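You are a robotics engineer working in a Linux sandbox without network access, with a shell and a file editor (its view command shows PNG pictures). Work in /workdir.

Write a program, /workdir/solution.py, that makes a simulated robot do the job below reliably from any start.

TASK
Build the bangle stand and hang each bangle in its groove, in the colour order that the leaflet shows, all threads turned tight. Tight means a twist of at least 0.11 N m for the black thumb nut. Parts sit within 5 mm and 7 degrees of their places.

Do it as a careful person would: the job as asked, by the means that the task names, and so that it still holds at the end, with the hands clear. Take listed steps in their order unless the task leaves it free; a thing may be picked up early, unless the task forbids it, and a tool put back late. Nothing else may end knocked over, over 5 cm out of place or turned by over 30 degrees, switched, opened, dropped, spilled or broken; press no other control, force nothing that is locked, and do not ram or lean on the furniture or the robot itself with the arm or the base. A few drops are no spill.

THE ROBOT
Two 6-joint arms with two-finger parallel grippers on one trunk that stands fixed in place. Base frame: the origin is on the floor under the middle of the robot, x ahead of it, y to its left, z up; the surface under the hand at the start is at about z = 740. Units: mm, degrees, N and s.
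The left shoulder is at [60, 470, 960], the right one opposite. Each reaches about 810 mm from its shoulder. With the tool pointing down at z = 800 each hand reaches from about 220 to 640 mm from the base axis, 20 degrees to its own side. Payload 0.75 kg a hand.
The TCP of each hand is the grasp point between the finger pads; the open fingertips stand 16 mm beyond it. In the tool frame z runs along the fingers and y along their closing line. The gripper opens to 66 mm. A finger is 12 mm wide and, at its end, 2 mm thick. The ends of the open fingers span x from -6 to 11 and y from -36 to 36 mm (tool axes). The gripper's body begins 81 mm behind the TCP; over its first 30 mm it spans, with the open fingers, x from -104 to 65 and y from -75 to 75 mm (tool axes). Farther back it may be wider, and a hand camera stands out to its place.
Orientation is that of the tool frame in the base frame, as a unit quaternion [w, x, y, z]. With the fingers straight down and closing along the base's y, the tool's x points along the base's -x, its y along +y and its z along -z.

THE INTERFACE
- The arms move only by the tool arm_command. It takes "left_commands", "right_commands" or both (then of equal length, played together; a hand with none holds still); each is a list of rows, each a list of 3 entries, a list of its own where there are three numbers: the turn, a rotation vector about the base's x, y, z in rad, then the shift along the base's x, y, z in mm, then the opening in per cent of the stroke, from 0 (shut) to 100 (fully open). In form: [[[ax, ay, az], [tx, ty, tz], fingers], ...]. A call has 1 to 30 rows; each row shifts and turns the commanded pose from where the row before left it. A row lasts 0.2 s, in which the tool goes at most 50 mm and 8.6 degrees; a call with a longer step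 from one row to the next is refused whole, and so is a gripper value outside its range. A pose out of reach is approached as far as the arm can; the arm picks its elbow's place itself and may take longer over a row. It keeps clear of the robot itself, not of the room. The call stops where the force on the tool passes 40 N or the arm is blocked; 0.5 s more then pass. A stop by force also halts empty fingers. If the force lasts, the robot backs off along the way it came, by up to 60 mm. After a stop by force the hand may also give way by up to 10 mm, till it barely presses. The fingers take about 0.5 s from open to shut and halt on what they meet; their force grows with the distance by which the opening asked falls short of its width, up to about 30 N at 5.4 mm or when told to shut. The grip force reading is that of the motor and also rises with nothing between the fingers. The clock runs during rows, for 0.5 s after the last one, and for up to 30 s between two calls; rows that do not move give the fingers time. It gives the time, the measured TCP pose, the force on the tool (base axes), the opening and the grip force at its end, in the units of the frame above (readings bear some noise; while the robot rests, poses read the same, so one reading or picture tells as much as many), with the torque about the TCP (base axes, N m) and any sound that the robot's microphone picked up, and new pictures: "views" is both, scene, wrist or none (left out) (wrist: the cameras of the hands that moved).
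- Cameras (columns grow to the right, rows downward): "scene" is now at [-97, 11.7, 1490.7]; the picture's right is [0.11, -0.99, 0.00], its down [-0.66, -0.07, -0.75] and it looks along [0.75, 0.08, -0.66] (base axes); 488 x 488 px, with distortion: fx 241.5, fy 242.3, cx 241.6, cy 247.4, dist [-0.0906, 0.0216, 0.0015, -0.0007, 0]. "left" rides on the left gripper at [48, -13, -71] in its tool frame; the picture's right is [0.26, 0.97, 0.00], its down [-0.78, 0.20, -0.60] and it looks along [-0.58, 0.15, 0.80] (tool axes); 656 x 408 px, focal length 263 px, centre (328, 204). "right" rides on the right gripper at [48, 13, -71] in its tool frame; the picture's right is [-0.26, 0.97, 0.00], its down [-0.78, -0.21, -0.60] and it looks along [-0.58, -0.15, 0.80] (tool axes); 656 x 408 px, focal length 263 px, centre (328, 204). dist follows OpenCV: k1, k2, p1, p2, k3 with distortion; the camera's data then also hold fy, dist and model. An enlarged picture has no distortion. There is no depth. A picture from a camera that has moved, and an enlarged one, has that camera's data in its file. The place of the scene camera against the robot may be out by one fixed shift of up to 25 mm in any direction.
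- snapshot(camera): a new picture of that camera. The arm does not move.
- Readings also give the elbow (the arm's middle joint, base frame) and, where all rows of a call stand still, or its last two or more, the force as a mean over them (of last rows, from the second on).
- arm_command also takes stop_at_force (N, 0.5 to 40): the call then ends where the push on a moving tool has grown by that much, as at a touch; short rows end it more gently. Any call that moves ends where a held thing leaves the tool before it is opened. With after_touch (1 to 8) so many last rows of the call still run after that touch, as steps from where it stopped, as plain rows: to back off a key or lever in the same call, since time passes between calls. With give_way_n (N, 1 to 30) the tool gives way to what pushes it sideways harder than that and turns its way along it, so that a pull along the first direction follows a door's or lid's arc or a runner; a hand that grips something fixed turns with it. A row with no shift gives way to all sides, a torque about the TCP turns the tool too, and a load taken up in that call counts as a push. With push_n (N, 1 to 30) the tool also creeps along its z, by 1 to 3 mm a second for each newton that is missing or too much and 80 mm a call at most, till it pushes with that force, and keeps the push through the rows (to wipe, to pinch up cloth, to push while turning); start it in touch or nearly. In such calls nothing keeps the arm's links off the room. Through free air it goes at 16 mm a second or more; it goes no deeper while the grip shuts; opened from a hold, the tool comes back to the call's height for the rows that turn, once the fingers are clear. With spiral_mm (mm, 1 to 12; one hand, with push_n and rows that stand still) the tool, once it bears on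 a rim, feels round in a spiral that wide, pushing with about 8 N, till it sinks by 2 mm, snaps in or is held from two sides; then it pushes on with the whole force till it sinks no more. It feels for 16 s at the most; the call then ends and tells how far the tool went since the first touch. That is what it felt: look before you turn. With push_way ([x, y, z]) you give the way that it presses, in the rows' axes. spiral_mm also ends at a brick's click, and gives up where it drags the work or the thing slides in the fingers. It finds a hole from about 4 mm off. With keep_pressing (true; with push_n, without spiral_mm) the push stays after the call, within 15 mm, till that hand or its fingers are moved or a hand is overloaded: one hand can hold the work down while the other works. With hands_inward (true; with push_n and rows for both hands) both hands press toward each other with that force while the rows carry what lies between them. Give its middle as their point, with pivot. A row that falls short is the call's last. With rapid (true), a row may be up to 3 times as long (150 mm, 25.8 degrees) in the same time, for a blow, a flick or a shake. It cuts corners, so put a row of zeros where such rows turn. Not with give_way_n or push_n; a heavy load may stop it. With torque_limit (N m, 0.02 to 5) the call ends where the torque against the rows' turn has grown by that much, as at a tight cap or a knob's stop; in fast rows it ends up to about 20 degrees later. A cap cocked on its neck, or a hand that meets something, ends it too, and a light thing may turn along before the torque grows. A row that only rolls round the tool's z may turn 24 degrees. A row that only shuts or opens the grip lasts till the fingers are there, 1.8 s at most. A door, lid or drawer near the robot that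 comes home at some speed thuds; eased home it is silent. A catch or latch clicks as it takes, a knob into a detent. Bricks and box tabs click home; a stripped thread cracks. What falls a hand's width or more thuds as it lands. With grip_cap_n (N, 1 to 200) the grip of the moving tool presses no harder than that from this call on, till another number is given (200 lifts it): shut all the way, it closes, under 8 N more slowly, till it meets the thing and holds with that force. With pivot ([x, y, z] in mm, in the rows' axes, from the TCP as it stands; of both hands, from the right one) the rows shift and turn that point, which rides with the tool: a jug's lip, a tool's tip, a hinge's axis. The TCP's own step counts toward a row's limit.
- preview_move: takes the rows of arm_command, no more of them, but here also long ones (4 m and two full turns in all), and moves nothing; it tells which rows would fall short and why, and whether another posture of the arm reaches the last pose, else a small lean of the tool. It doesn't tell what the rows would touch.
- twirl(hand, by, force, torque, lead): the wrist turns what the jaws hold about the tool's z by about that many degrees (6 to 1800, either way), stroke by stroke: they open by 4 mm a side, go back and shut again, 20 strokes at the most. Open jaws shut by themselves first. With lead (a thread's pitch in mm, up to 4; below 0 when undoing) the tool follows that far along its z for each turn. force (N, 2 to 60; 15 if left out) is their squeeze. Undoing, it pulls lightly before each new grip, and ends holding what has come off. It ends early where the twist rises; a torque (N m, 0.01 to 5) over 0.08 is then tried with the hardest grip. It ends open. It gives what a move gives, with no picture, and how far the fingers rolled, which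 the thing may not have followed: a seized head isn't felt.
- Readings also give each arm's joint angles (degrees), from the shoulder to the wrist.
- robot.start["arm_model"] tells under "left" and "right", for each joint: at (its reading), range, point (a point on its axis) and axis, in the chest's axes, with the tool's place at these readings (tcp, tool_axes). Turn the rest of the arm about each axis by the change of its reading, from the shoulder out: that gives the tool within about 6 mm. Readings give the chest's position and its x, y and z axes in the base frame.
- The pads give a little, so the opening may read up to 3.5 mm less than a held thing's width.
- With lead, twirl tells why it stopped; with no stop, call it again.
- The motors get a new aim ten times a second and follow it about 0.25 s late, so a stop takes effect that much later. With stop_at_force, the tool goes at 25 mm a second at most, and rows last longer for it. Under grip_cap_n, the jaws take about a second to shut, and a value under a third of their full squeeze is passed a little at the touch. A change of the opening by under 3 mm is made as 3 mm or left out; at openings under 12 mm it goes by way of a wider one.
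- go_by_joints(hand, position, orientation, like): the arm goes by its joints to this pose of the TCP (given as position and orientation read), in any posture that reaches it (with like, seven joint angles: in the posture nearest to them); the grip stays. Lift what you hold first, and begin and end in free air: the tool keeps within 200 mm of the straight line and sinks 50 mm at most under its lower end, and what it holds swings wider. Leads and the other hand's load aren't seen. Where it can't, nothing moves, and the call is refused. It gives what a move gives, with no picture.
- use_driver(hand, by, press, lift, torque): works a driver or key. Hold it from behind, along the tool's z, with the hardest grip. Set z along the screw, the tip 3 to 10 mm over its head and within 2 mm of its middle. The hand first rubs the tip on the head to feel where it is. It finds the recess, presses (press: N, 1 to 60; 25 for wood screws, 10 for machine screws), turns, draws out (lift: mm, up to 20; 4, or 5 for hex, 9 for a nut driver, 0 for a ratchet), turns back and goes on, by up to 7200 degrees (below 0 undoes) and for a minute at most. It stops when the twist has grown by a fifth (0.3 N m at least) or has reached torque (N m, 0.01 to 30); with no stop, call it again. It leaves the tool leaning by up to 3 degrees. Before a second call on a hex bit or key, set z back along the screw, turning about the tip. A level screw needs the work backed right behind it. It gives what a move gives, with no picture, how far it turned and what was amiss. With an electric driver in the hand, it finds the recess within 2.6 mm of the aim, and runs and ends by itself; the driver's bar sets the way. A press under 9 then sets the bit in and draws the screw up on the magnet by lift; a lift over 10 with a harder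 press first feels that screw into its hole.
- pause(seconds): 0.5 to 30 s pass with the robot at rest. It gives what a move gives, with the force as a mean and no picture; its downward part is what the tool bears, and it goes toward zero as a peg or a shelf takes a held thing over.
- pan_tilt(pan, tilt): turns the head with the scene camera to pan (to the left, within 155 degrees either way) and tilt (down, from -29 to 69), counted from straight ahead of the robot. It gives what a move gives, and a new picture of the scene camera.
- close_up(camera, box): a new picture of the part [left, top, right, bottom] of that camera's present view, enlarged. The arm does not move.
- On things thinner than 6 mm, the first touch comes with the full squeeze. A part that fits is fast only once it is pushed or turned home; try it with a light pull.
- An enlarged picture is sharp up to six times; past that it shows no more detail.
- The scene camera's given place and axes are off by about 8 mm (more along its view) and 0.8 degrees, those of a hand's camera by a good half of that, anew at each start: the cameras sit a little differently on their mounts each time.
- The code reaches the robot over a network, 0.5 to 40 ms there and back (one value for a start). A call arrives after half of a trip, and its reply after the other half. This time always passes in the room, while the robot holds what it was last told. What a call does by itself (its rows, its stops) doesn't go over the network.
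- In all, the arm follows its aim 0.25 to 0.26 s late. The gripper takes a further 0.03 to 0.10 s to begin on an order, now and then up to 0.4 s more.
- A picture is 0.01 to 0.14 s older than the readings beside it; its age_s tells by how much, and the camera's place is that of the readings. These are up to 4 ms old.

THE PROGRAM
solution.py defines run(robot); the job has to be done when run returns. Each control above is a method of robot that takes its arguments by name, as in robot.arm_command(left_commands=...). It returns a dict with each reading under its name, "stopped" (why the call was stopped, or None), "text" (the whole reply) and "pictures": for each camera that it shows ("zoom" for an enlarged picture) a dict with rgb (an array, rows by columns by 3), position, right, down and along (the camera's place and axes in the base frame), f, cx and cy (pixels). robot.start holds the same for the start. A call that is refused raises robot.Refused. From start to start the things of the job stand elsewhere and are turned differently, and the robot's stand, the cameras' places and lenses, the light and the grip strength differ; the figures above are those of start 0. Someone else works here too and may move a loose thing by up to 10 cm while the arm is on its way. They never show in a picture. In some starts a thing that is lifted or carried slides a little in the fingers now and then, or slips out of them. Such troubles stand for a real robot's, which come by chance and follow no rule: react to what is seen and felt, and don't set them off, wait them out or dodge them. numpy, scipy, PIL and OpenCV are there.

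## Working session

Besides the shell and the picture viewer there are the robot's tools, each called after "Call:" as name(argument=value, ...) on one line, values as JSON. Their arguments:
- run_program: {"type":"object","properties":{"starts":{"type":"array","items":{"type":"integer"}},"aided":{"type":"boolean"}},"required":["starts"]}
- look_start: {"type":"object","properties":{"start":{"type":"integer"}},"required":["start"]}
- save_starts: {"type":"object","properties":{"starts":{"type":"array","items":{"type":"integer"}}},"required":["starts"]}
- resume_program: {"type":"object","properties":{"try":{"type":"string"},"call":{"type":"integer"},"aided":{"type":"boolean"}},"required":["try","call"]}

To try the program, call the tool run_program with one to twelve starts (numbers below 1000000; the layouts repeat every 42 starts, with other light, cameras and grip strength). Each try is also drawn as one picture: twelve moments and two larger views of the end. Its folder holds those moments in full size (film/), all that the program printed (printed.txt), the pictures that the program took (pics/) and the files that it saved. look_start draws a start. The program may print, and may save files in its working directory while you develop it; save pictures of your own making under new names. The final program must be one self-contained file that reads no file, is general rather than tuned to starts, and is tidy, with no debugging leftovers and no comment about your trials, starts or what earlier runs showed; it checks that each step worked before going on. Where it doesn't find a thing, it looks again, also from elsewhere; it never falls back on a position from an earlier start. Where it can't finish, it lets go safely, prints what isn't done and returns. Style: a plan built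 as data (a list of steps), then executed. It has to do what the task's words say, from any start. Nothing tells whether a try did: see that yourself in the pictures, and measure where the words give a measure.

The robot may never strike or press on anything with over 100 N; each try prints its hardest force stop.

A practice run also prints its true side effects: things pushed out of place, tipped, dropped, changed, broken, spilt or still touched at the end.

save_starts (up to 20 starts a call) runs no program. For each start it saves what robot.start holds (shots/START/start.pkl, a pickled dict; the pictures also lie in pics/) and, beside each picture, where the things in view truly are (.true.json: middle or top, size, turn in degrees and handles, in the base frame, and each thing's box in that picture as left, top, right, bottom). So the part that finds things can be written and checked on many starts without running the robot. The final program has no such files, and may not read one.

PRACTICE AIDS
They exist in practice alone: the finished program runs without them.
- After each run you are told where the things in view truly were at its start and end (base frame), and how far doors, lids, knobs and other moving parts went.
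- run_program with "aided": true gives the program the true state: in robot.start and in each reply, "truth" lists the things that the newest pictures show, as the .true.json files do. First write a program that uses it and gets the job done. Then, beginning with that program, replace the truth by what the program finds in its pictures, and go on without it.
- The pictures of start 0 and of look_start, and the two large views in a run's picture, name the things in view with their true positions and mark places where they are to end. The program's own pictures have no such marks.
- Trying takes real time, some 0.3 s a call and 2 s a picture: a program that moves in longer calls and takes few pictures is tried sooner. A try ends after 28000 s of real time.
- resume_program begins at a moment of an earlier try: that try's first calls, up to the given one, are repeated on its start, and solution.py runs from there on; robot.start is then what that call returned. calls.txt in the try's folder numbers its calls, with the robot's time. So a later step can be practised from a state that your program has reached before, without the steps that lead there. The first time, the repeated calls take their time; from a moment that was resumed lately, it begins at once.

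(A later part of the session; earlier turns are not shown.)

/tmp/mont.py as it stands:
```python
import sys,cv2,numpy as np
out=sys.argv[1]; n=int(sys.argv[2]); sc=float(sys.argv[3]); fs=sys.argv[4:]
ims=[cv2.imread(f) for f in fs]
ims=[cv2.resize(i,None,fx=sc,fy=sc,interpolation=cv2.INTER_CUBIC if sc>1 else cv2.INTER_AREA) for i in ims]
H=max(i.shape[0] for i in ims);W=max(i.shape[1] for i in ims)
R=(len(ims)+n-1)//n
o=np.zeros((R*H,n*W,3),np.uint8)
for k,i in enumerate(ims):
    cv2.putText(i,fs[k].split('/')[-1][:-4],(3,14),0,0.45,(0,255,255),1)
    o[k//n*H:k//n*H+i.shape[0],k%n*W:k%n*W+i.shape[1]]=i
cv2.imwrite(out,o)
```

View /tmp/m.png

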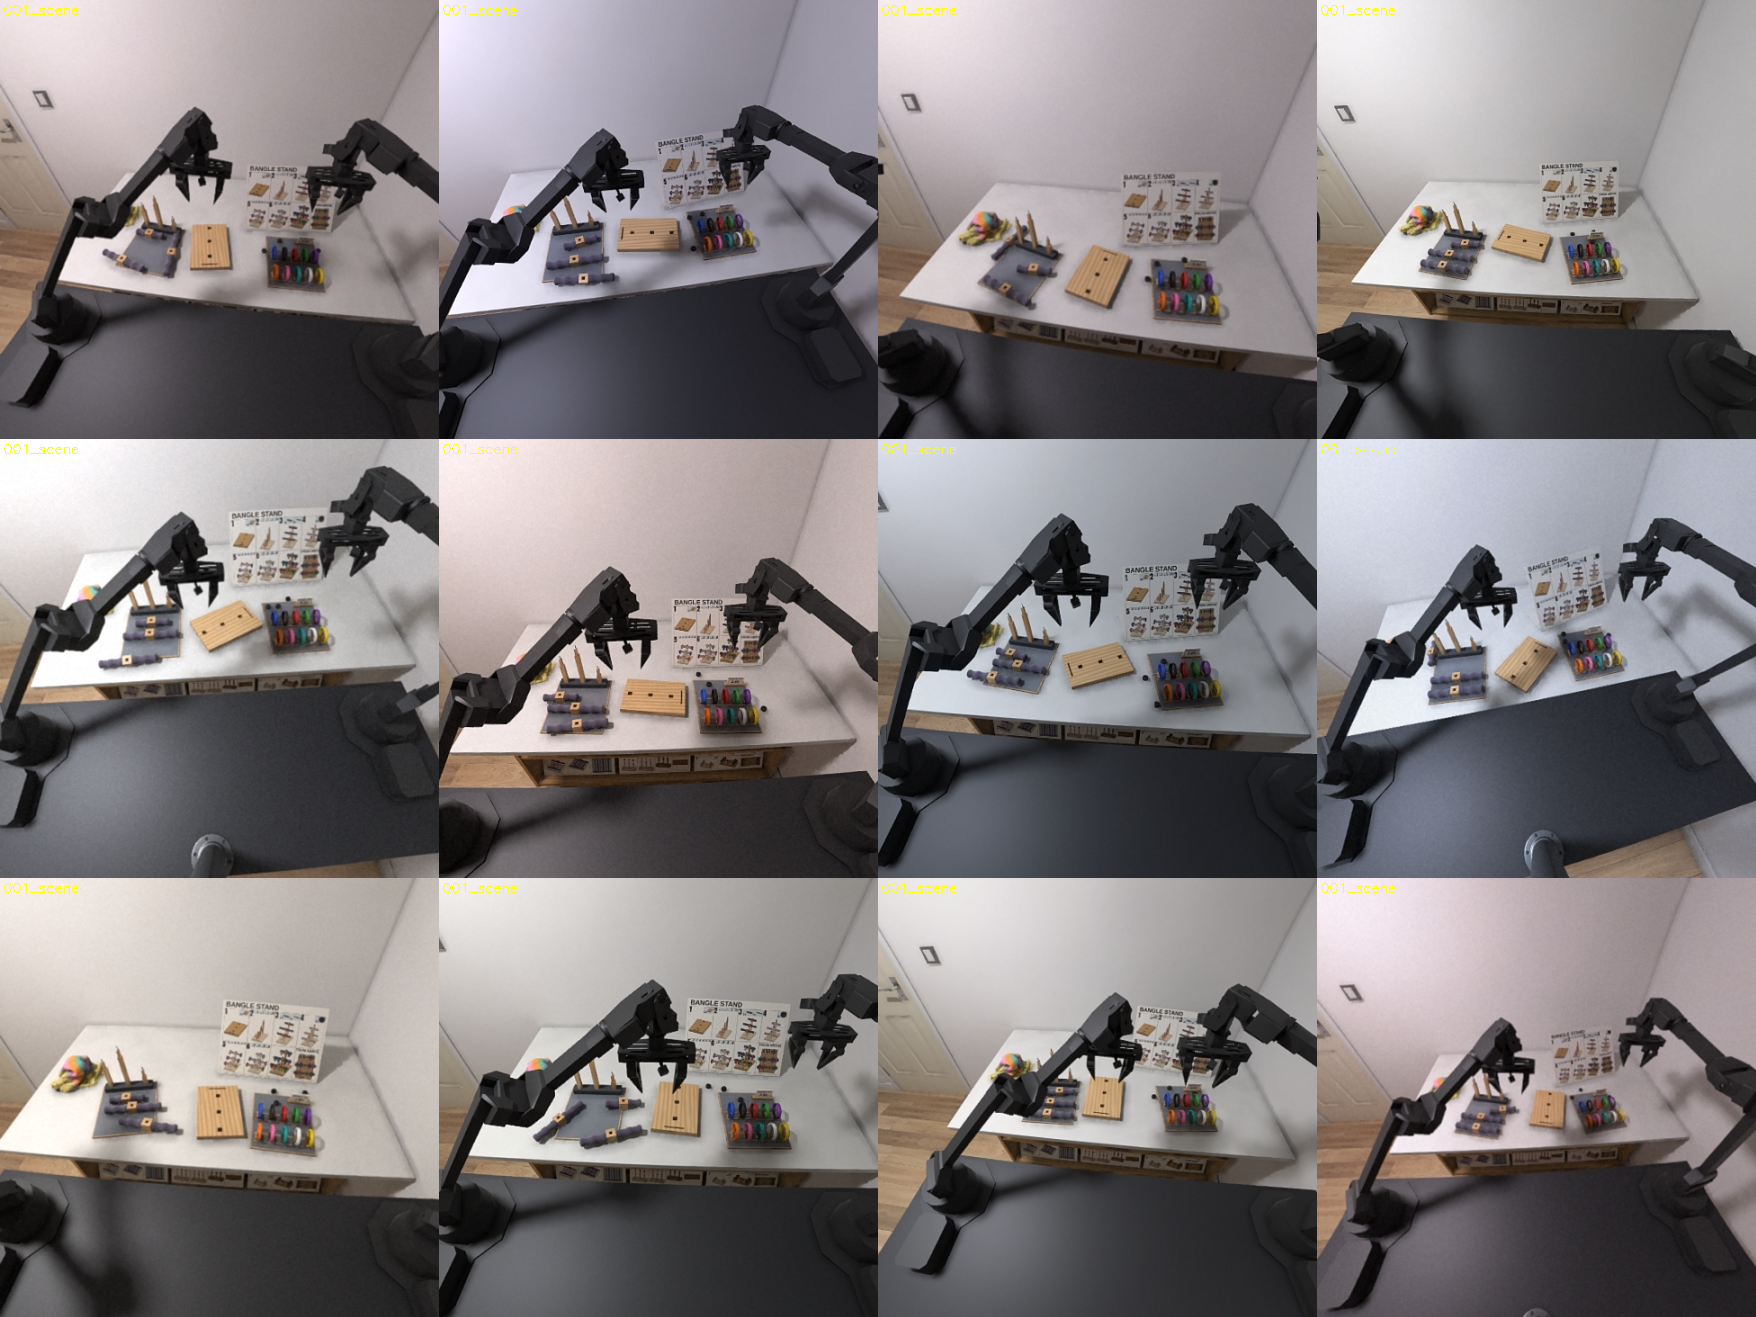

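View /tmp/m2.png

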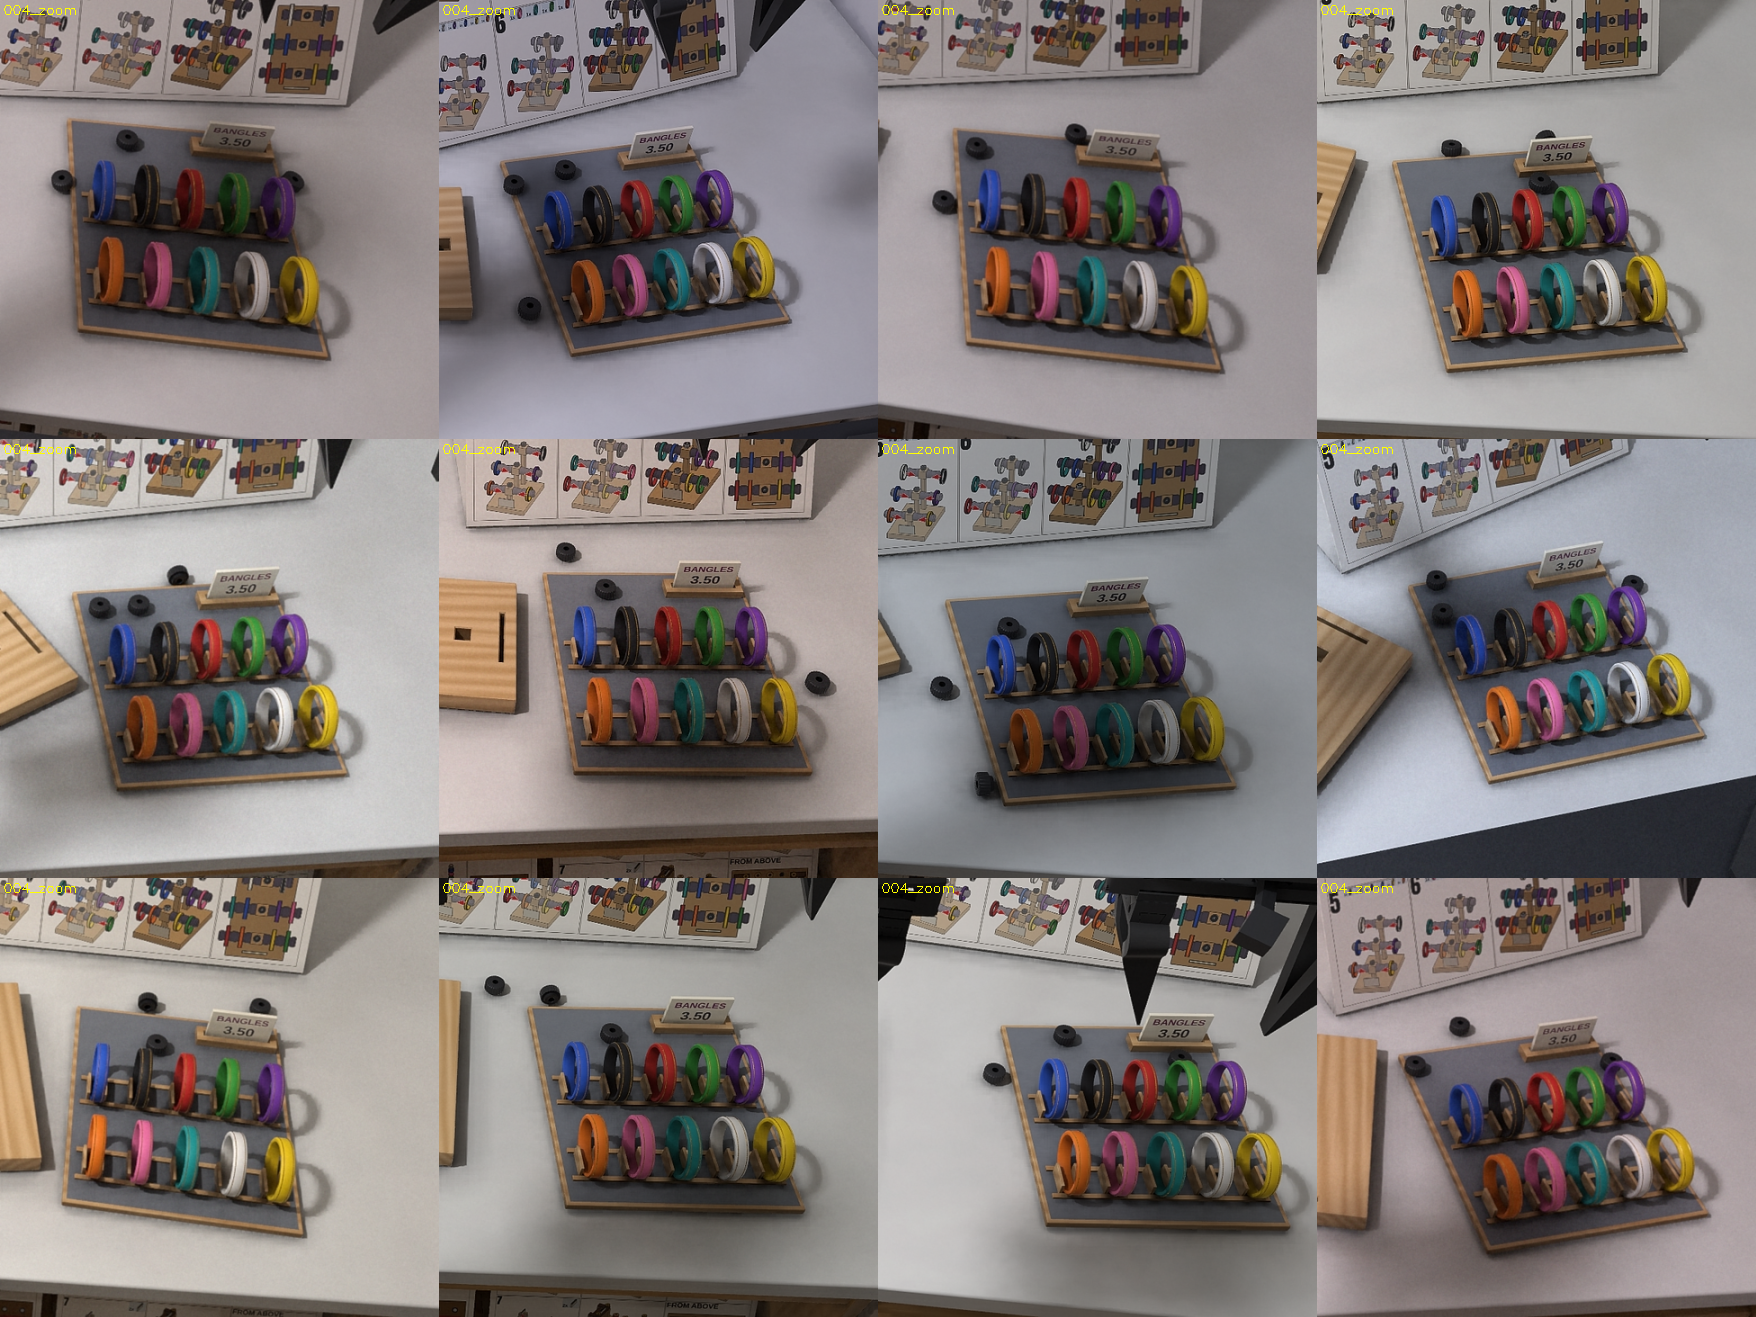

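```bash
mkdir -p /workdir/dev; cd /workdir; cat > /tmp/k.py <<'E'
import pickle,numpy as np
from scipy.spatial.transform import Rotation as Ro
np.set_printoptions(precision=3,suppress=True,linewidth=150)
for s in [0,1,5,13,22]:
    d=pickle.load(open(f'shots/{s}/start.pkl','rb'))
    for h in ['left','right']:
        m=d['arm_model'][h]
        P=np.array(m['point']);A=np.array(m['axis']);q=np.radians(m['at'])
        # undo rotations: zero configuration
        R=np.eye(3);t=np.zeros(3);P0=[];A0=[]
        for i in range(7):
            p=R@P[i]+t;a=R@A[i];P0.append(p);A0.append(a)
            if np.linalg.norm(a)>0:
                Ri=Ro.from_rotvec(-q[i]*a/np.linalg.norm(a)).as_matrix()
                R=Ri@R;t=Ri@(t-p)+p
        if s in(0,13):
            print(s,h);print(np.hstack([P0,A0]));print(R@m['tcp']+t,(R@np.array(m['tool_axes']).T).T.ravel())
        c=d['pictures'][h];qq=d[h+'_orientation'];Rt=Ro.from_quat(qq[1:]+qq[:1]).as_matrix()
        print(h,Rt.T@(c['position']-d[h+'_position']),Rt.T@c['right'],Rt.T@c['down'],Rt.T@c['along'],c['f'],c['cx'],c['cy'],c.get('dist'))
    c=d['pictures']['scene'];print(c['f'],c['fy'],c['cx'],c['cy'],c['dist'])
E
python3 /tmp/k.py
```

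```text
0 left
[[ 60.    470.    -48.      0.      0.     -1.   ]
 [ 60.    470.      0.     -0.      1.      0.   ]
 [ 60.    470.      0.      0.      0.      0.   ]
 [119.554 469.938 299.979  -0.      1.      0.   ]
 [119.532 469.967 499.972   0.     -0.     -1.   ]
 [119.524 469.951 600.009  -0.      1.      0.   ]
 [119.562 470.042 704.74   -0.      0.     -1.   ]]
[119.564 470.001 799.767] [ 1.    -0.001  0.001  0.001  1.     0.    -0.001 -0.     1.   ]
left [ 46.781 -12.71  -70.599] [ 0.256  0.967 -0.001] [-0.776  0.205 -0.597] [-0.577  0.153  0.802] 263.0 328.0 204.0 None
0 right
[[  60.    -470.     -48.1      0.       0.       1.   ]
 [  60.    -470.       0.      -0.       1.       0.   ]
 [  60.    -470.       0.       0.       0.       0.   ]
 [ 119.609 -469.973  300.001   -0.       1.      -0.   ]
 [ 119.672 -470.025  499.976    0.      -0.       1.   ]
 [ 119.607 -469.982  599.932    0.       1.      -0.   ]
 [ 119.591 -469.977  704.655    0.       0.       1.   ]]
[ 119.455 -469.966  799.673] [ 1.     0.001  0.001 -0.001  1.    -0.    -0.001  0.     1.   ]
right [ 47.528  11.379 -70.472] [-0.257  0.966 -0.   ] [-0.775 -0.207 -0.597] [-0.577 -0.153  0.802] 263.0 328.0 204.0 None
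241.5 242.3 241.6 247.4 [-0.091  0.022  0.002 -0.001  0.   ]
left [ 46.897 -13.009 -70.786] [ 0.256  0.967 -0.001] [-0.776  0.205 -0.597] [-0.577  0.153  0.802] 263.0 328.0 204.0 None
right [ 48.302  11.343 -70.465] [-0.257  0.966 -0.   ] [-0.776 -0.206 -0.597] [-0.577 -0.153  0.803] 263.0 328.0 204.0 None
235.1 235.8 241.6 247.4 [-0.091  0.022  0.002 -0.001  0.   ]
left [ 48.935 -12.014 -70.839] [0.257 0.967 0.   ] [-0.776  0.206 -0.596] [-0.576  0.153  0.803] 263.0 328.0 204.0 None
right [ 47.255  13.45  -70.954] [-0.255  0.967 -0.001] [-0.776 -0.205 -0.596] [-0.576 -0.151  0.803] 263.0 328.0 204.0 None
212.1 212.7 241.6 247.4 [-0.091  0.022  0.002 -0.001  0.   ]
13 left
[[ 60.    470.    -48.1     0.      0.     -1.   ]
 [ 60.    470.     -0.      0.      1.      0.   ]
 [ 60.    470.      0.      0.      0.      0.   ]
 [119.571 469.978 300.046   0.      1.      0.   ]
 [119.634 469.945 500.028  -0.      0.     -1.   ]
 [119.615 470.039 600.03    0.      1.     -0.   ]
 [119.665 470.018 704.761   0.     -0.     -1.   ]]
[119.556 470.035 799.787] [ 1.    -0.001  0.001  0.001  1.    -0.    -0.001  0.     1.   ]
left [ 49.516 -12.417 -70.746] [ 0.259  0.966 -0.002] [-0.775  0.207 -0.597] [-0.576  0.156  0.802] 263.0 328.0 204.0 None
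13 right
[[  60.    -470.     -48.       0.       0.       1.   ]
 [  60.    -470.      -0.       0.       1.       0.   ]
 [  60.    -470.      -0.       0.       0.       0.   ]
 [ 119.598 -470.024  300.       0.       1.      -0.   ]
 [ 119.588 -470.     499.933   -0.      -0.       1.   ]
 [ 119.634 -470.012  599.941    0.       1.       0.   ]
 [ 119.608 -469.994  704.667    0.      -0.       1.   ]]
[ 119.586 -469.982  799.59 ] [ 1.     0.001  0.001 -0.001  1.     0.    -0.001 -0.     1.   ]
right [ 47.286  14.643 -70.448] [-0.255  0.967 -0.001] [-0.775 -0.205 -0.598] [-0.579 -0.151  0.801] 263.0 328.0 204.0 None
259.4 260.3 241.6 247.4 [-0.091  0.022  0.002 -0.001  0.   ]
left [ 48.417 -11.574 -70.471] [0.257 0.966 0.   ] [-0.775  0.206 -0.597] [-0.577  0.153  0.802] 263.0 328.0 204.0 None
right [ 46.783  13.516 -70.77 ] [-0.257  0.966  0.001] [-0.775 -0.206 -0.597] [-0.577 -0.154  0.802] 263.0 328.0 204.0 None
240.9 241.7 241.6 247.4 [-0.091  0.022  0.002 -0.001  0.   ]
```

```bash
cd /workdir; cat > dev/kin.py <<'E'
import numpy as np
from scipy.spatial.transform import Rotation as Ro
SH={'left':np.array([60.,470,960]),'right':np.array([60.,-470,960])}
SG={'left':-1,'right':1}
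def rot(v): return Ro.from_rotvec(v).as_matrix()
def rvec(R): return Ro.from_matrix(R).as_rotvec()
def Rz(a): c,s=np.cos(a),np.sin(a); return np.array([[c,-s,0],[s,c,0],[0,0,1]])
def Ry(a): c,s=np.cos(a),np.sin(a); return np.array([[c,0,s],[0,1,0],[-s,0,c]])
def T(R=None,p=None):
    M=np.eye(4)
    if R is not None: M[:3,:3]=R
    if p is not None: M[:3,3]=p
    return M
def tool(p,yaw=0,tilt=0):
    return T(Rz(np.radians(yaw))@Ry(np.pi-np.radians(tilt)),p)
def frames(h,q):
    s=SG[h];F=[]
    M=T(Rz(s*q[0]),SH[h]);F.append(M)
    M=M@T(Ry(q[1]));F.append(M)
    M=M@T(Ry(q[2]),[59.6,0,300]);F.append(M)
    M=M@T(Rz(s*q[3]),[0,0,200]);F.append(M)
    M=M@T(Ry(q[4]),[0,0,100]);F.append(M)
    M=M@T(Rz(s*q[5]),[0,0,104.7]);F.append(M)
    F.append(M@T(None,[0,0,95]))
    return F
def fk(h,q): return frames(h,q)[-1]
def qof(r,h): return np.radians(np.delete(r[h+'_joint angles'],2))
def pose(r,h):
    q=r[h+'_orientation']; return T(Ro.from_quat(list(q[1:])+[q[0]]).as_matrix(),r[h+'_position'])
def ik(h,M):
    s=SG[h];w=M[:3,3]-199.7*M[:3,2]-SH[h]
    a=np.arctan2(w[1],w[0]);r=np.hypot(w[0],w[1]);d=np.hypot(r,w[2]);L1=np.hypot(59.6,300);b=np.arctan2(59.6,300)
    if d>=L1+300: return None
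    g=np.arccos((d*d-L1*L1-9e4)/(600*L1))
    q2=np.arctan2(r,w[2])-np.arctan2(300*np.sin(g),L1+300*np.cos(g))-b
    q3=g+b
    W=(Rz(a)@Ry(q2+q3)).T@M[:3,:3]
    return np.array([s*a,q2,q3,s*np.arctan2(W[1,2],W[0,2]),np.arccos(W[2,2]),s*np.arctan2(W[2,1],-W[2,0])])
E
cat > dev/rec.py <<'E'
import pickle,numpy as np
class Rec:
    "logs every call"
    def __init__(s,robot):
        s._r=robot;s.log=[('start',{},s._strip(robot.start))];s.start=robot.start;s.Refused=robot.Refused
    def _strip(s,r):
        o={k:v for k,v in r.items() if k!='pictures'}
        o['pictures']={c:{k:v for k,v in p.items() if k!='rgb'} for c,p in r.get('pictures',{}).items()}
        return o
    def __getattr__(s,n):
        f=getattr(s._r,n)
        def g(**k):
            r=f(**k);s.log.append((n,k,s._strip(r)));return r
        return g
    def save(s): pickle.dump(s.log,open('log.pkl','wb'))
E
cat > solution.py <<'E'
import sys; sys.path.insert(0,'/workdir/dev')
from kin import *
from rec import Rec
np.set_printoptions(precision=1,suppress=True,linewidth=150)
def run(robot):
    rb=Rec(robot)
    try: main(rb)
    finally: rb.save()
def main(rb):
    cmd={h:pose(rb.start,h) for h in SH}
    def go(h,M,g=100,step=30,hold=1,**k):
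        d=M[:3,3]-cmd[h][:3,3];w=rvec(M[:3,:3]@cmd[h][:3,:3].T)
        n=max(1,int(np.ceil(max(np.linalg.norm(d)/step,np.linalg.norm(w)/0.12))))
        rows=[[list(w/n),list(d/n),g]]*n+[[[0,0,0],[0,0,0],g]]*hold
        r=rb.arm_command(**{h+'_commands':rows},**k);cmd[h]=M
        P=pose(r,h)
        print(len(rb.log)-1,h,M[:3,3],'err',P[:3,3]-M[:3,3],np.degrees(rvec(P[:3,:3]@M[:3,:3].T)),'F',r[h+'_contact_force'],r[h+'_moment'],r['stopped'],'fk',fk(h,qof(r,h))[:3,3]-P[:3,3])
        return r
    def proj(p,P):
        d=np.asarray(P,float)-p['position']
        return p['cx']+p['f']*d@p['right']/(d@p['along']),p['cy']+p['f']*d@p['down']/(d@p['along'])
    def zoom(h,pic,P,z):
        u,v=proj(pic,P);w=328/z;hh=204/z
        u=np.clip(u,w,656-w);v=np.clip(v,hh,408-hh)
        return rb.close_up(camera=h,box=[u-w,v-hh,u+w,v+hh])
    go('right',tool([330,-330,950],0,0),views='wrist')
    h='left'
    for p,y,t in [([420,110,930],0,0),([420,110,860],0,0),([440,120,900],-45,0),([440,120,900],-90,0),([440,120,900],-45,15),([440,120,900],45,0),([380,160,880],-45,-15),([500,100,900],-45,30),([440,120,900],-135,0)]:
        go(h,tool(p,y,t),views='wrist')
    go(h,tool([400,120,900],0,0))
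    M=cmd[h].copy()
    for ax in range(3):
        for d in [1,1,1,1,1,1,-1,-1,-1,-1,-1,-1,-1,-1]:
            M=M.copy();M[ax,3]+=d;go(h,M)
    r=go(h,tool([400,120,900],0,0),g=0,hold=4,views='wrist');print(r['text'])
    r=go(h,tool([400,120,900],0,0),g=30,hold=4,views='wrist');print(r['left_width'])
    r=go(h,tool([430,340,920],0,20),views='wrist');p=r['pictures'][h]
    zoom(h,p,[543,356,850],2)
    r=go(h,tool([380,360,860],0,0),views='wrist');p=r['pictures'][h]
    zoom(h,p,[410,384,770],2)
    h='right'
    r=go(h,tool([470,-180,860],0,0),views='wrist');p=r['pictures'][h]
    zoom(h,p,[490,-190,760],2.5)
    r=go(h,tool([400,-100,850],60,0),views='wrist');p=r['pictures'][h]
    zoom(h,p,[410,-100,755],2.5)
E
```

```text
(no output)
```

Call:
run_program(starts=[0])

```text
start 0: the program ran to its end; ended at 80 s after 63 calls; force stops 0; side effects: none; picture: runs/007_start0/film.png
truly, at the start (base frame, mm): bangle stand foot middle [459.0, 92.0, 752.0], turned -87.0 degrees; price sign middle [526.0, -270.0, 772.0], turned -80.0 degrees; short post middle [528.0, 290.0, 801.0], turned -102.0 degrees; long velvet roll middle [320.0, 355.0, 764.0], turned 91.0 degrees; red bangle middle [426.0, -224.0, 777.0], turned -80.0 degrees; orange bangle middle [321.0, -156.0, 777.0], turned -80.0 degrees; yellow bangle middle [349.0, -322.0, 777.0], turned -80.0 degrees; green bangle middle [433.0, -265.0, 777.0], turned -80.0 degrees; middling post middle [557.0, 423.0, 826.0], turned -102.0 degrees; long velvet roll middle [410.0, 384.0, 764.0], turned -102.0 degrees; teal bangle middle [335.0, -239.0, 777.0], turned -80.0 degrees; blue bangle middle [412.0, -141.0, 777.0], turned -80.0 degrees; purple bangle middle [440.0, -307.0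, 777.0], turned -80.0 degrees; pink bangle middle [328.0, -198.0, 777.0], turned -80.0 degrees; tall post middle [543.0, 356.0, 851.0], turned -102.0 degrees; short velvet roll middle [482.0, 319.0, 764.0], turned -108.0 degrees
truly, at the end (base frame, mm): bangle stand foot middle [459.0, 92.0, 752.0], turned -87.0 degrees; price sign middle [526.0, -270.0, 772.0], turned -80.0 degrees; short post middle [528.0, 290.0, 801.0], turned -102.0 degrees; long velvet roll middle [320.0, 355.0, 764.0], turned 91.0 degrees; red bangle middle [426.0, -224.0, 777.0], turned -80.0 degrees; orange bangle middle [321.0, -156.0, 777.0], turned -80.0 degrees; yellow bangle middle [349.0, -322.0, 777.0], turned -80.0 degrees; green bangle middle [433.0, -265.0, 777.0], turned -80.0 degrees; middling post middle [557.0, 423.0, 826.0], turned -102.0 degrees; long velvet roll middle [410.0, 384.0, 764.0], turned -102.0 degrees; teal bangle middle [335.0, -239.0, 777.0], turned -80.0 degrees; blue bangle middle [412.0, -141.0, 777.0], turned -80.0 degrees; purple bangle middle [440.0, -307.0, 777.0], turned -80.0 degrees; pink bangle middle [328.0, -198.0, 777.0], turned -80.0 degrees; tall post middle [543.0, 356.0, 851.0], turned -102.0 degrees; short velvet roll middle [482.0, 319.0, 764.0], turned -108.0 degrees
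904.] err [-2.5  4.4 -1.6] [ 0.1  0.5 -0.1] F [-0.7, 0.6, 0.0] [0.02, 0.04, 0.01] None fk [ 0.2 -0.3  0.5]
48 left [398. 118. 903.] err [-2.3  4.1 -0.4] [ 0.   0.3 -0.1] F [-1.2, 1.0, 0.0] [0.02, 0.03, 0.01] None fk [0.  0.  0.3]
49 left [398. 118. 902.] err [-2.2  3.9  0.7] [ 0.   0.3 -0.1] F [-1.2, 1.3, -0.1] [0.02, 0.07, -0.01] None fk [-0.1  0.2  0.2]
50 left [398. 118. 901.] err [-1.3  3.2  1.6] [-0.2  0.1 -0.1] F [-1.0, 2.2, 0.5] [0.02, 0.04, -0.02] None fk [-0.  -0.1  0.3]
51 left [398. 118. 900.] err [-0.9  2.7  2.5] [-0.3  0.  -0.1] F [-0.4, 0.2, 1.1] [0.02, 0.03, -0.02] None fk [-0.2  0.2  0.4]
52 left [398. 118. 899.] err [-0.7  2.3  3.3] [-0.5 -0.1 -0.1] F [-0.1, -0.9, 0.1] [0.02, 0.07, 0.03] None fk [0.1 0.1 0.6]
53 left [398. 118. 898.] err [-0.4  2.   4.2] [-0.6 -0.2 -0.1] F [0.3, -0.4, 0.7] [0.01, 0.02, 0.0] None fk [ 0.2 -0.1 -0.1]
54 left [400. 120. 900.] err [-3.1  0.1  2. ] [-0.5  0.  -0.1] F [0.4, -0.9, 0.4] [0.03, 0.01, 0.01] None fk [-0.1  0.5 -0.5]
t: 69.2
left_position: [396.9, 120.1, 902.0]
left_orientation: [0.0, 0.001, 1.0, -0.004]
left_contact_force: [0.4, -0.9, 0.4]
left_mean force: [0.44, -0.96, 0.72]
left_moment: [0.03, 0.01, 0.01]
left_width: 0.0
left_gripper_force: 23.1
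left_joint angles: [45.9, 29.3, 0.0, 78.4, 0.4, 72.1, 45.7]
left_elbow: [198.0, 327.1, 1193.0]
right_position: [326.5, -329.8, 950.9]
right_orientation: [0.001, 0.001, 1.0, -0.001]
right_contact_force: [0.6, -0.7, 0.3]
right_mean force: [0.15, 0.22, -0.24]
right_moment: [-0.03, -0.02, -0.03]
right_width: 66.0
right_gripper_force: 0.0
right_joint angles: [27.8, -6.8, 0.0, 119.2, -0.1, 67.6, 27.9]
right_elbow: [80.9, -458.9, 1264.9]
left joints allow a turn about the tool's z of: [220.0, -130.0]
chest position: [0.0, -0.0, 959.8]
chest axes: [[1.0, 0.0, 0.0], [0.0, 1.0, 0.0], [0.0, 0.0, 1.0]]
head pan, tilt: [6.1, 41.5]
55 left [400. 120. 900.] err [-2.3  1.1  1.9] [-0.2 -0.2 -0.2] F [-0.3, 0.2, 0.5] [-0.06, 0.01, -0.03] None fk [ 0.   0.4 -0.4]
20.1
56 left [430. 340. 920.] err [-2.  -0.4  3.3] [-0.5  0.5 -0.2] F [3.1, -1.2, 0.4] [-0.03, 0.06, 0.1] None fk [-0.3  0.5 -0.5]
58 left [380. 360. 860.] err [-0.8 -2.9  9.9] [-1.  -0.8 -0.1] F [0.5, -0.6, 1.6] [-0.01, -0.02, 0.05] None fk [ 0.2 -0.3 -0. ]
60 right [ 470. -180.  860.] err [-1.1 -4.2 -5. ] [-0.3  0.2 -0.1] F [-3.8, -2.5, -0.6] [0.02, 0.03, 0.02] None fk [-0.1  0.1 -0.3]
62 right [ 400. -100.  850.] err [-1.7 -5.1 -2.2] [-0.1  0.9 -0.5] F [-2.1, -2.3, 1.0] [-0.02, -0.03, 0.0] None fk [ 0.5  0.  -0.2]
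```

```bash
cd /workdir; head -48 runs/007_start0/printed.txt | sed 's/ None fk.*//'; ls runs/007_start0/pics | grep png | tr '\n' ' '; python3 /tmp/mont.py /tmp/m.png 3 0.9 $(ls runs/007_start0/pics/*.png | sed -n '5,16p');  python3 /tmp/mont.py /tmp/m2.png 2 1.3 $(ls runs/007_start0/pics/*.png | sed -n '16,23p')
```

```text
1 right [ 330. -330.  950.] err [-2.6  2.3  0.3] [-0.1  0.2 -0.1] F [2.7, 2.1, 0.2] [0.01, 0.05, -0.06]
2 left [420. 110. 930.] err [-3.1  0.1  4.6] [-0.5 -0.2  0.2] F [-0.5, 0.1, 1.3] [0.04, -0.01, 0.03]
3 left [420. 110. 860.] err [-2.7  0.6  4.5] [-0.6 -0.3  0.1] F [0.0, -1.0, 1.0] [0.04, 0.02, 0.01]
4 left [440. 120. 900.] err [-6.2  0.5 -2.9] [-0.2  1.4  0.1] F [-3.5, 3.0, -1.3] [-0.01, -0.05, 0.01]
5 left [440. 120. 900.] err [-5.2  1.1  0.1] [0.2 2.1 0.2] F [-3.9, 2.7, -1.1] [-0.06, -0.01, 0.02]
6 left [440. 120. 900.] err [ 0.1  2.4 -8.4] [ 0.2  1.6 -0.2] F [3.2, -2.5, -0.4] [0.02, 0.04, 0.01]
7 left [440. 120. 900.] err [-5.7  1.8 -0.9] [ 0.9 -0.3 -0.5] F [-4.1, 2.8, -1.2] [-0.05, -0.03, -0.02]
8 left [380. 160. 880.] err [-0.3  3.4 -5.4] [-0.2  1.5  1.1] F [3.8, -3.1, -0.1] [0.0, 0.0, 0.0]
9 left [500. 100. 900.] err [-3.9  0.3 -4.5] [-0.1  1.8 -0.7] F [2.5, -1.8, -0.3] [0.05, 0.06, 0.03]
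10 left [440. 120. 900.] err [-3.   4.3  0.7] [0.9 2.7 0.5] F [-3.8, 2.8, -0.9] [-0.06, -0.01, 0.01]
11 left [400. 120. 900.] err [-0.6  3.3 -7.2] [ 0.2  0.7 -0.1] F [4.3, -3.1, -0.1] [-0.01, 0.05, -0.01]
12 left [401. 120. 900.] err [-1.7  3.3 -7.1] [ 0.2  0.7 -0.1] F [2.2, -0.9, -0.7] [-0.1, -0.01, -0.01]
13 left [402. 120. 900.] err [-2.8  3.3 -6.9] [ 0.2  0.7 -0.1] F [0.7, -0.5, -1.8] [0.02, 0.01, -0.01]
14 left [403. 120. 900.] err [-4.   3.6 -6.7] [ 0.5  0.8 -0.1] F [-0.9, 1.4, -0.8] [-0.02, -0.02, 0.01]
15 left [404. 120. 900.] err [-4.8  3.5 -6.5] [ 0.5  0.8 -0.1] F [-1.3, 0.9, -0.8] [-0.07, -0.01, -0.01]
16 left [405. 120. 900.] err [-5.5  3.2 -5.3] [ 0.3  0.8 -0.1] F [-1.1, 1.3, -1.6] [-0.04, 0.0, 0.03]
17 left [406. 120. 900.] err [-5.8  2.  -3.3] [ 0.2  0.6 -0.2] F [-1.0, 0.8, -1.0] [-0.03, 0.0, 0.0]
18 left [405. 120. 900.] err [-4.6  2.  -3.2] [ 0.2  0.6 -0.1] F [-0.3, 0.8, -0.5] [0.0, 0.03, 0.03]
19 left [404. 120. 900.] err [-3.6  1.9 -3.1] [ 0.1  0.6 -0.2] F [-0.1, 0.2, -1.0] [-0.01, 0.0, 0.0]
20 left [403. 120. 900.] err [-2.4  1.8 -3. ] [ 0.1  0.5 -0.2] F [0.5, -1.8, -0.1] [0.01, 0.06, 0.03]
21 left [402. 120. 900.] err [-1.3  1.6 -3.1] [ 0.   0.5 -0.2] F [3.4, -2.8, -1.0] [0.06, 0.05, -0.03]
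22 left [401. 120. 900.] err [-1.   3.  -4.9] [ 0.2  0.6 -0.2] F [3.1, -2.9, -0.1] [0.04, 0.08, 0.0]
23 left [400. 120. 900.] err [-0.9  3.  -5.6] [ 0.2  0.7 -0.2] F [4.2, -4.1, -1.0] [0.04, 0.03, -0.03]
24 left [399. 120. 900.] err [-0.8  4.2 -6.3] [ 0.3  0.7 -0.2] F [4.0, -2.9, 0.2] [0.04, 0.04, -0.04]
25 left [398. 120. 900.] err [ 0.1  4.2 -5.9] [ 0.2  0.7 -0.1] F [3.0, -3.3, -1.2] [-0.01, 0.02, 0.01]
26 left [398. 121. 900.] err [-0.6  3.8 -6.1] [ 0.3  0.7 -0.1] F [3.8, -2.8, -1.0] [0.0, 0.06, 0.02]
27 left [398. 122. 900.] err [-0.7  2.8 -6.1] [ 0.3  0.7 -0.1] F [2.3, -3.7, -0.1] [0.03, 0.03, -0.01]
28 left [398. 123. 900.] err [-1.1  2.1 -5.8] [ 0.3  0.7 -0.1] F [2.6, -2.4, 0.1] [0.05, 0.08, 0.01]
29 left [398. 124. 900.] err [-1.1  1.1 -6.2] [ 0.3  0.7 -0.1] F [2.3, -2.9, -0.7] [0.03, 0.08, -0.02]
30 left [398. 125. 900.] err [-2.   1.1 -5.5] [ 0.3  0.7 -0.1] F [2.9, -2.9, -0.6] [-0.02, 0.0, 0.02]
31 left [398. 126. 900.] err [-2.7  0.9 -5.7] [ 0.3  0.7 -0.1] F [3.6, -3.1, -1.0] [0.03, 0.06, 0.01]
32 left [398. 125. 900.] err [-2.7  2.  -5.6] [ 0.3  0.7 -0.1] F [1.1, -2.5, -0.6] [0.0, 0.03, -0.01]
33 left [398. 124. 900.] err [-2.8  3.  -5.5] [ 0.3  0.7 -0.1] F [0.8, -1.3, 0.1] [-0.01, -0.01, -0.01]
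34 left [398. 123. 900.] err [-2.9  4.1 -5.4] [ 0.3  0.7 -0.1] F [0.8, 0.1, -0.8] [-0.05, 0.02, -0.02]
35 left [398. 122. 900.] err [-3.5  5.3 -4.9] [ 0.5  0.8 -0.1] F [-1.1, 1.1, -0.7] [-0.03, -0.03, -0.02]
36 left [398. 121. 900.] err [-3.6  5.9 -4.6] [ 0.5  0.8 -0.1] F [-0.2, 1.5, -0.6] [0.03, 0.05, -0.01]
37 left [398. 120. 900.] err [-2.8  5.9 -3.4] [ 0.2  0.6 -0.1] F [-1.7, 2.3, -0.8] [-0.03, 0.0, 0.02]
38 left [398. 119. 900.] err [-3.5  6.1 -3.2] [ 0.2  0.6 -0.1] F [-0.5, 2.3, -0.7] [-0.02, -0.01, 0.0]
39 left [398. 118. 900.] err [-3.5  6.8 -2.9] [ 0.2  0.6 -0.1] F [-1.1, 1.5, -0.5] [-0.03, 0.01, -0.03]
40 left [398. 118. 901.] err [-3.3  6.4 -2.9] [ 0.2  0.6 -0.1] F [-1.1, 2.2, -1.4] [-0.05, -0.04, -0.03]
41 left [398. 118. 902.] err [-3.5  6.4 -3.7] [ 0.3  0.6 -0.1] F [-0.9, 1.2, -0.6] [-0.06, -0.02, -0.01]
42 left [398. 118. 903.] err [-2.9  5.6 -2.9] [ 0.2  0.5 -0.1] F [-1.8, 1.7, -1.7] [-0.02, -0.02, -0.03]
43 left [398. 118. 904.] err [-2.9  5.4 -3.7] [ 0.1  0.5 -0.1] F [-1.9, 1.8, -0.2] [-0.03, -0.02, -0.02]
44 left [398. 118. 905.] err [-2.9  5.  -3.4] [ 0.2  0.5 -0.1] F [-1.4, 1.7, -1.3] [-0.08, -0.01, -0.05]
45 left [398. 118. 906.] err [-3.2  5.2 -4. ] [ 0.3  0.6 -0.1] F [-1.5, 1.7, -0.9] [-0.05, -0.01, -0.04]
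46 left [398. 118. 905.] err [-2.9  4.9 -2.7] [ 0.2  0.6 -0.1] F [-1.0, 2.5, -1.1] [-0.02, 0.01, -0.04]
47 left [398. 118. 904.] err [-2.5  4.4 -1.6] [ 0.1  0.5 -0.1] F [-0.7, 0.6, 0.0] [0.02, 0.04, 0.01]
48 left [398. 118. 903.] err [-2.3  4.1 -0.4] [ 0.   0.3 -0.1] F [-1.2, 1.0, 0.0] [0.02, 0.03, 0.01]
000_left.png 000_right.png 000_scene.png 001_right.png 002_left.png 003_left.png 004_left.png 006_left.png 007_left.png 008_left.png 010_left.png 011_left.png 013_left.png 065_left.png 066_left.png 067_left.png 069_zoom.png 070_left.png 071_zoom.png 072_right.png 073_zoom.png 074_right.png 076_zoom.png 
```

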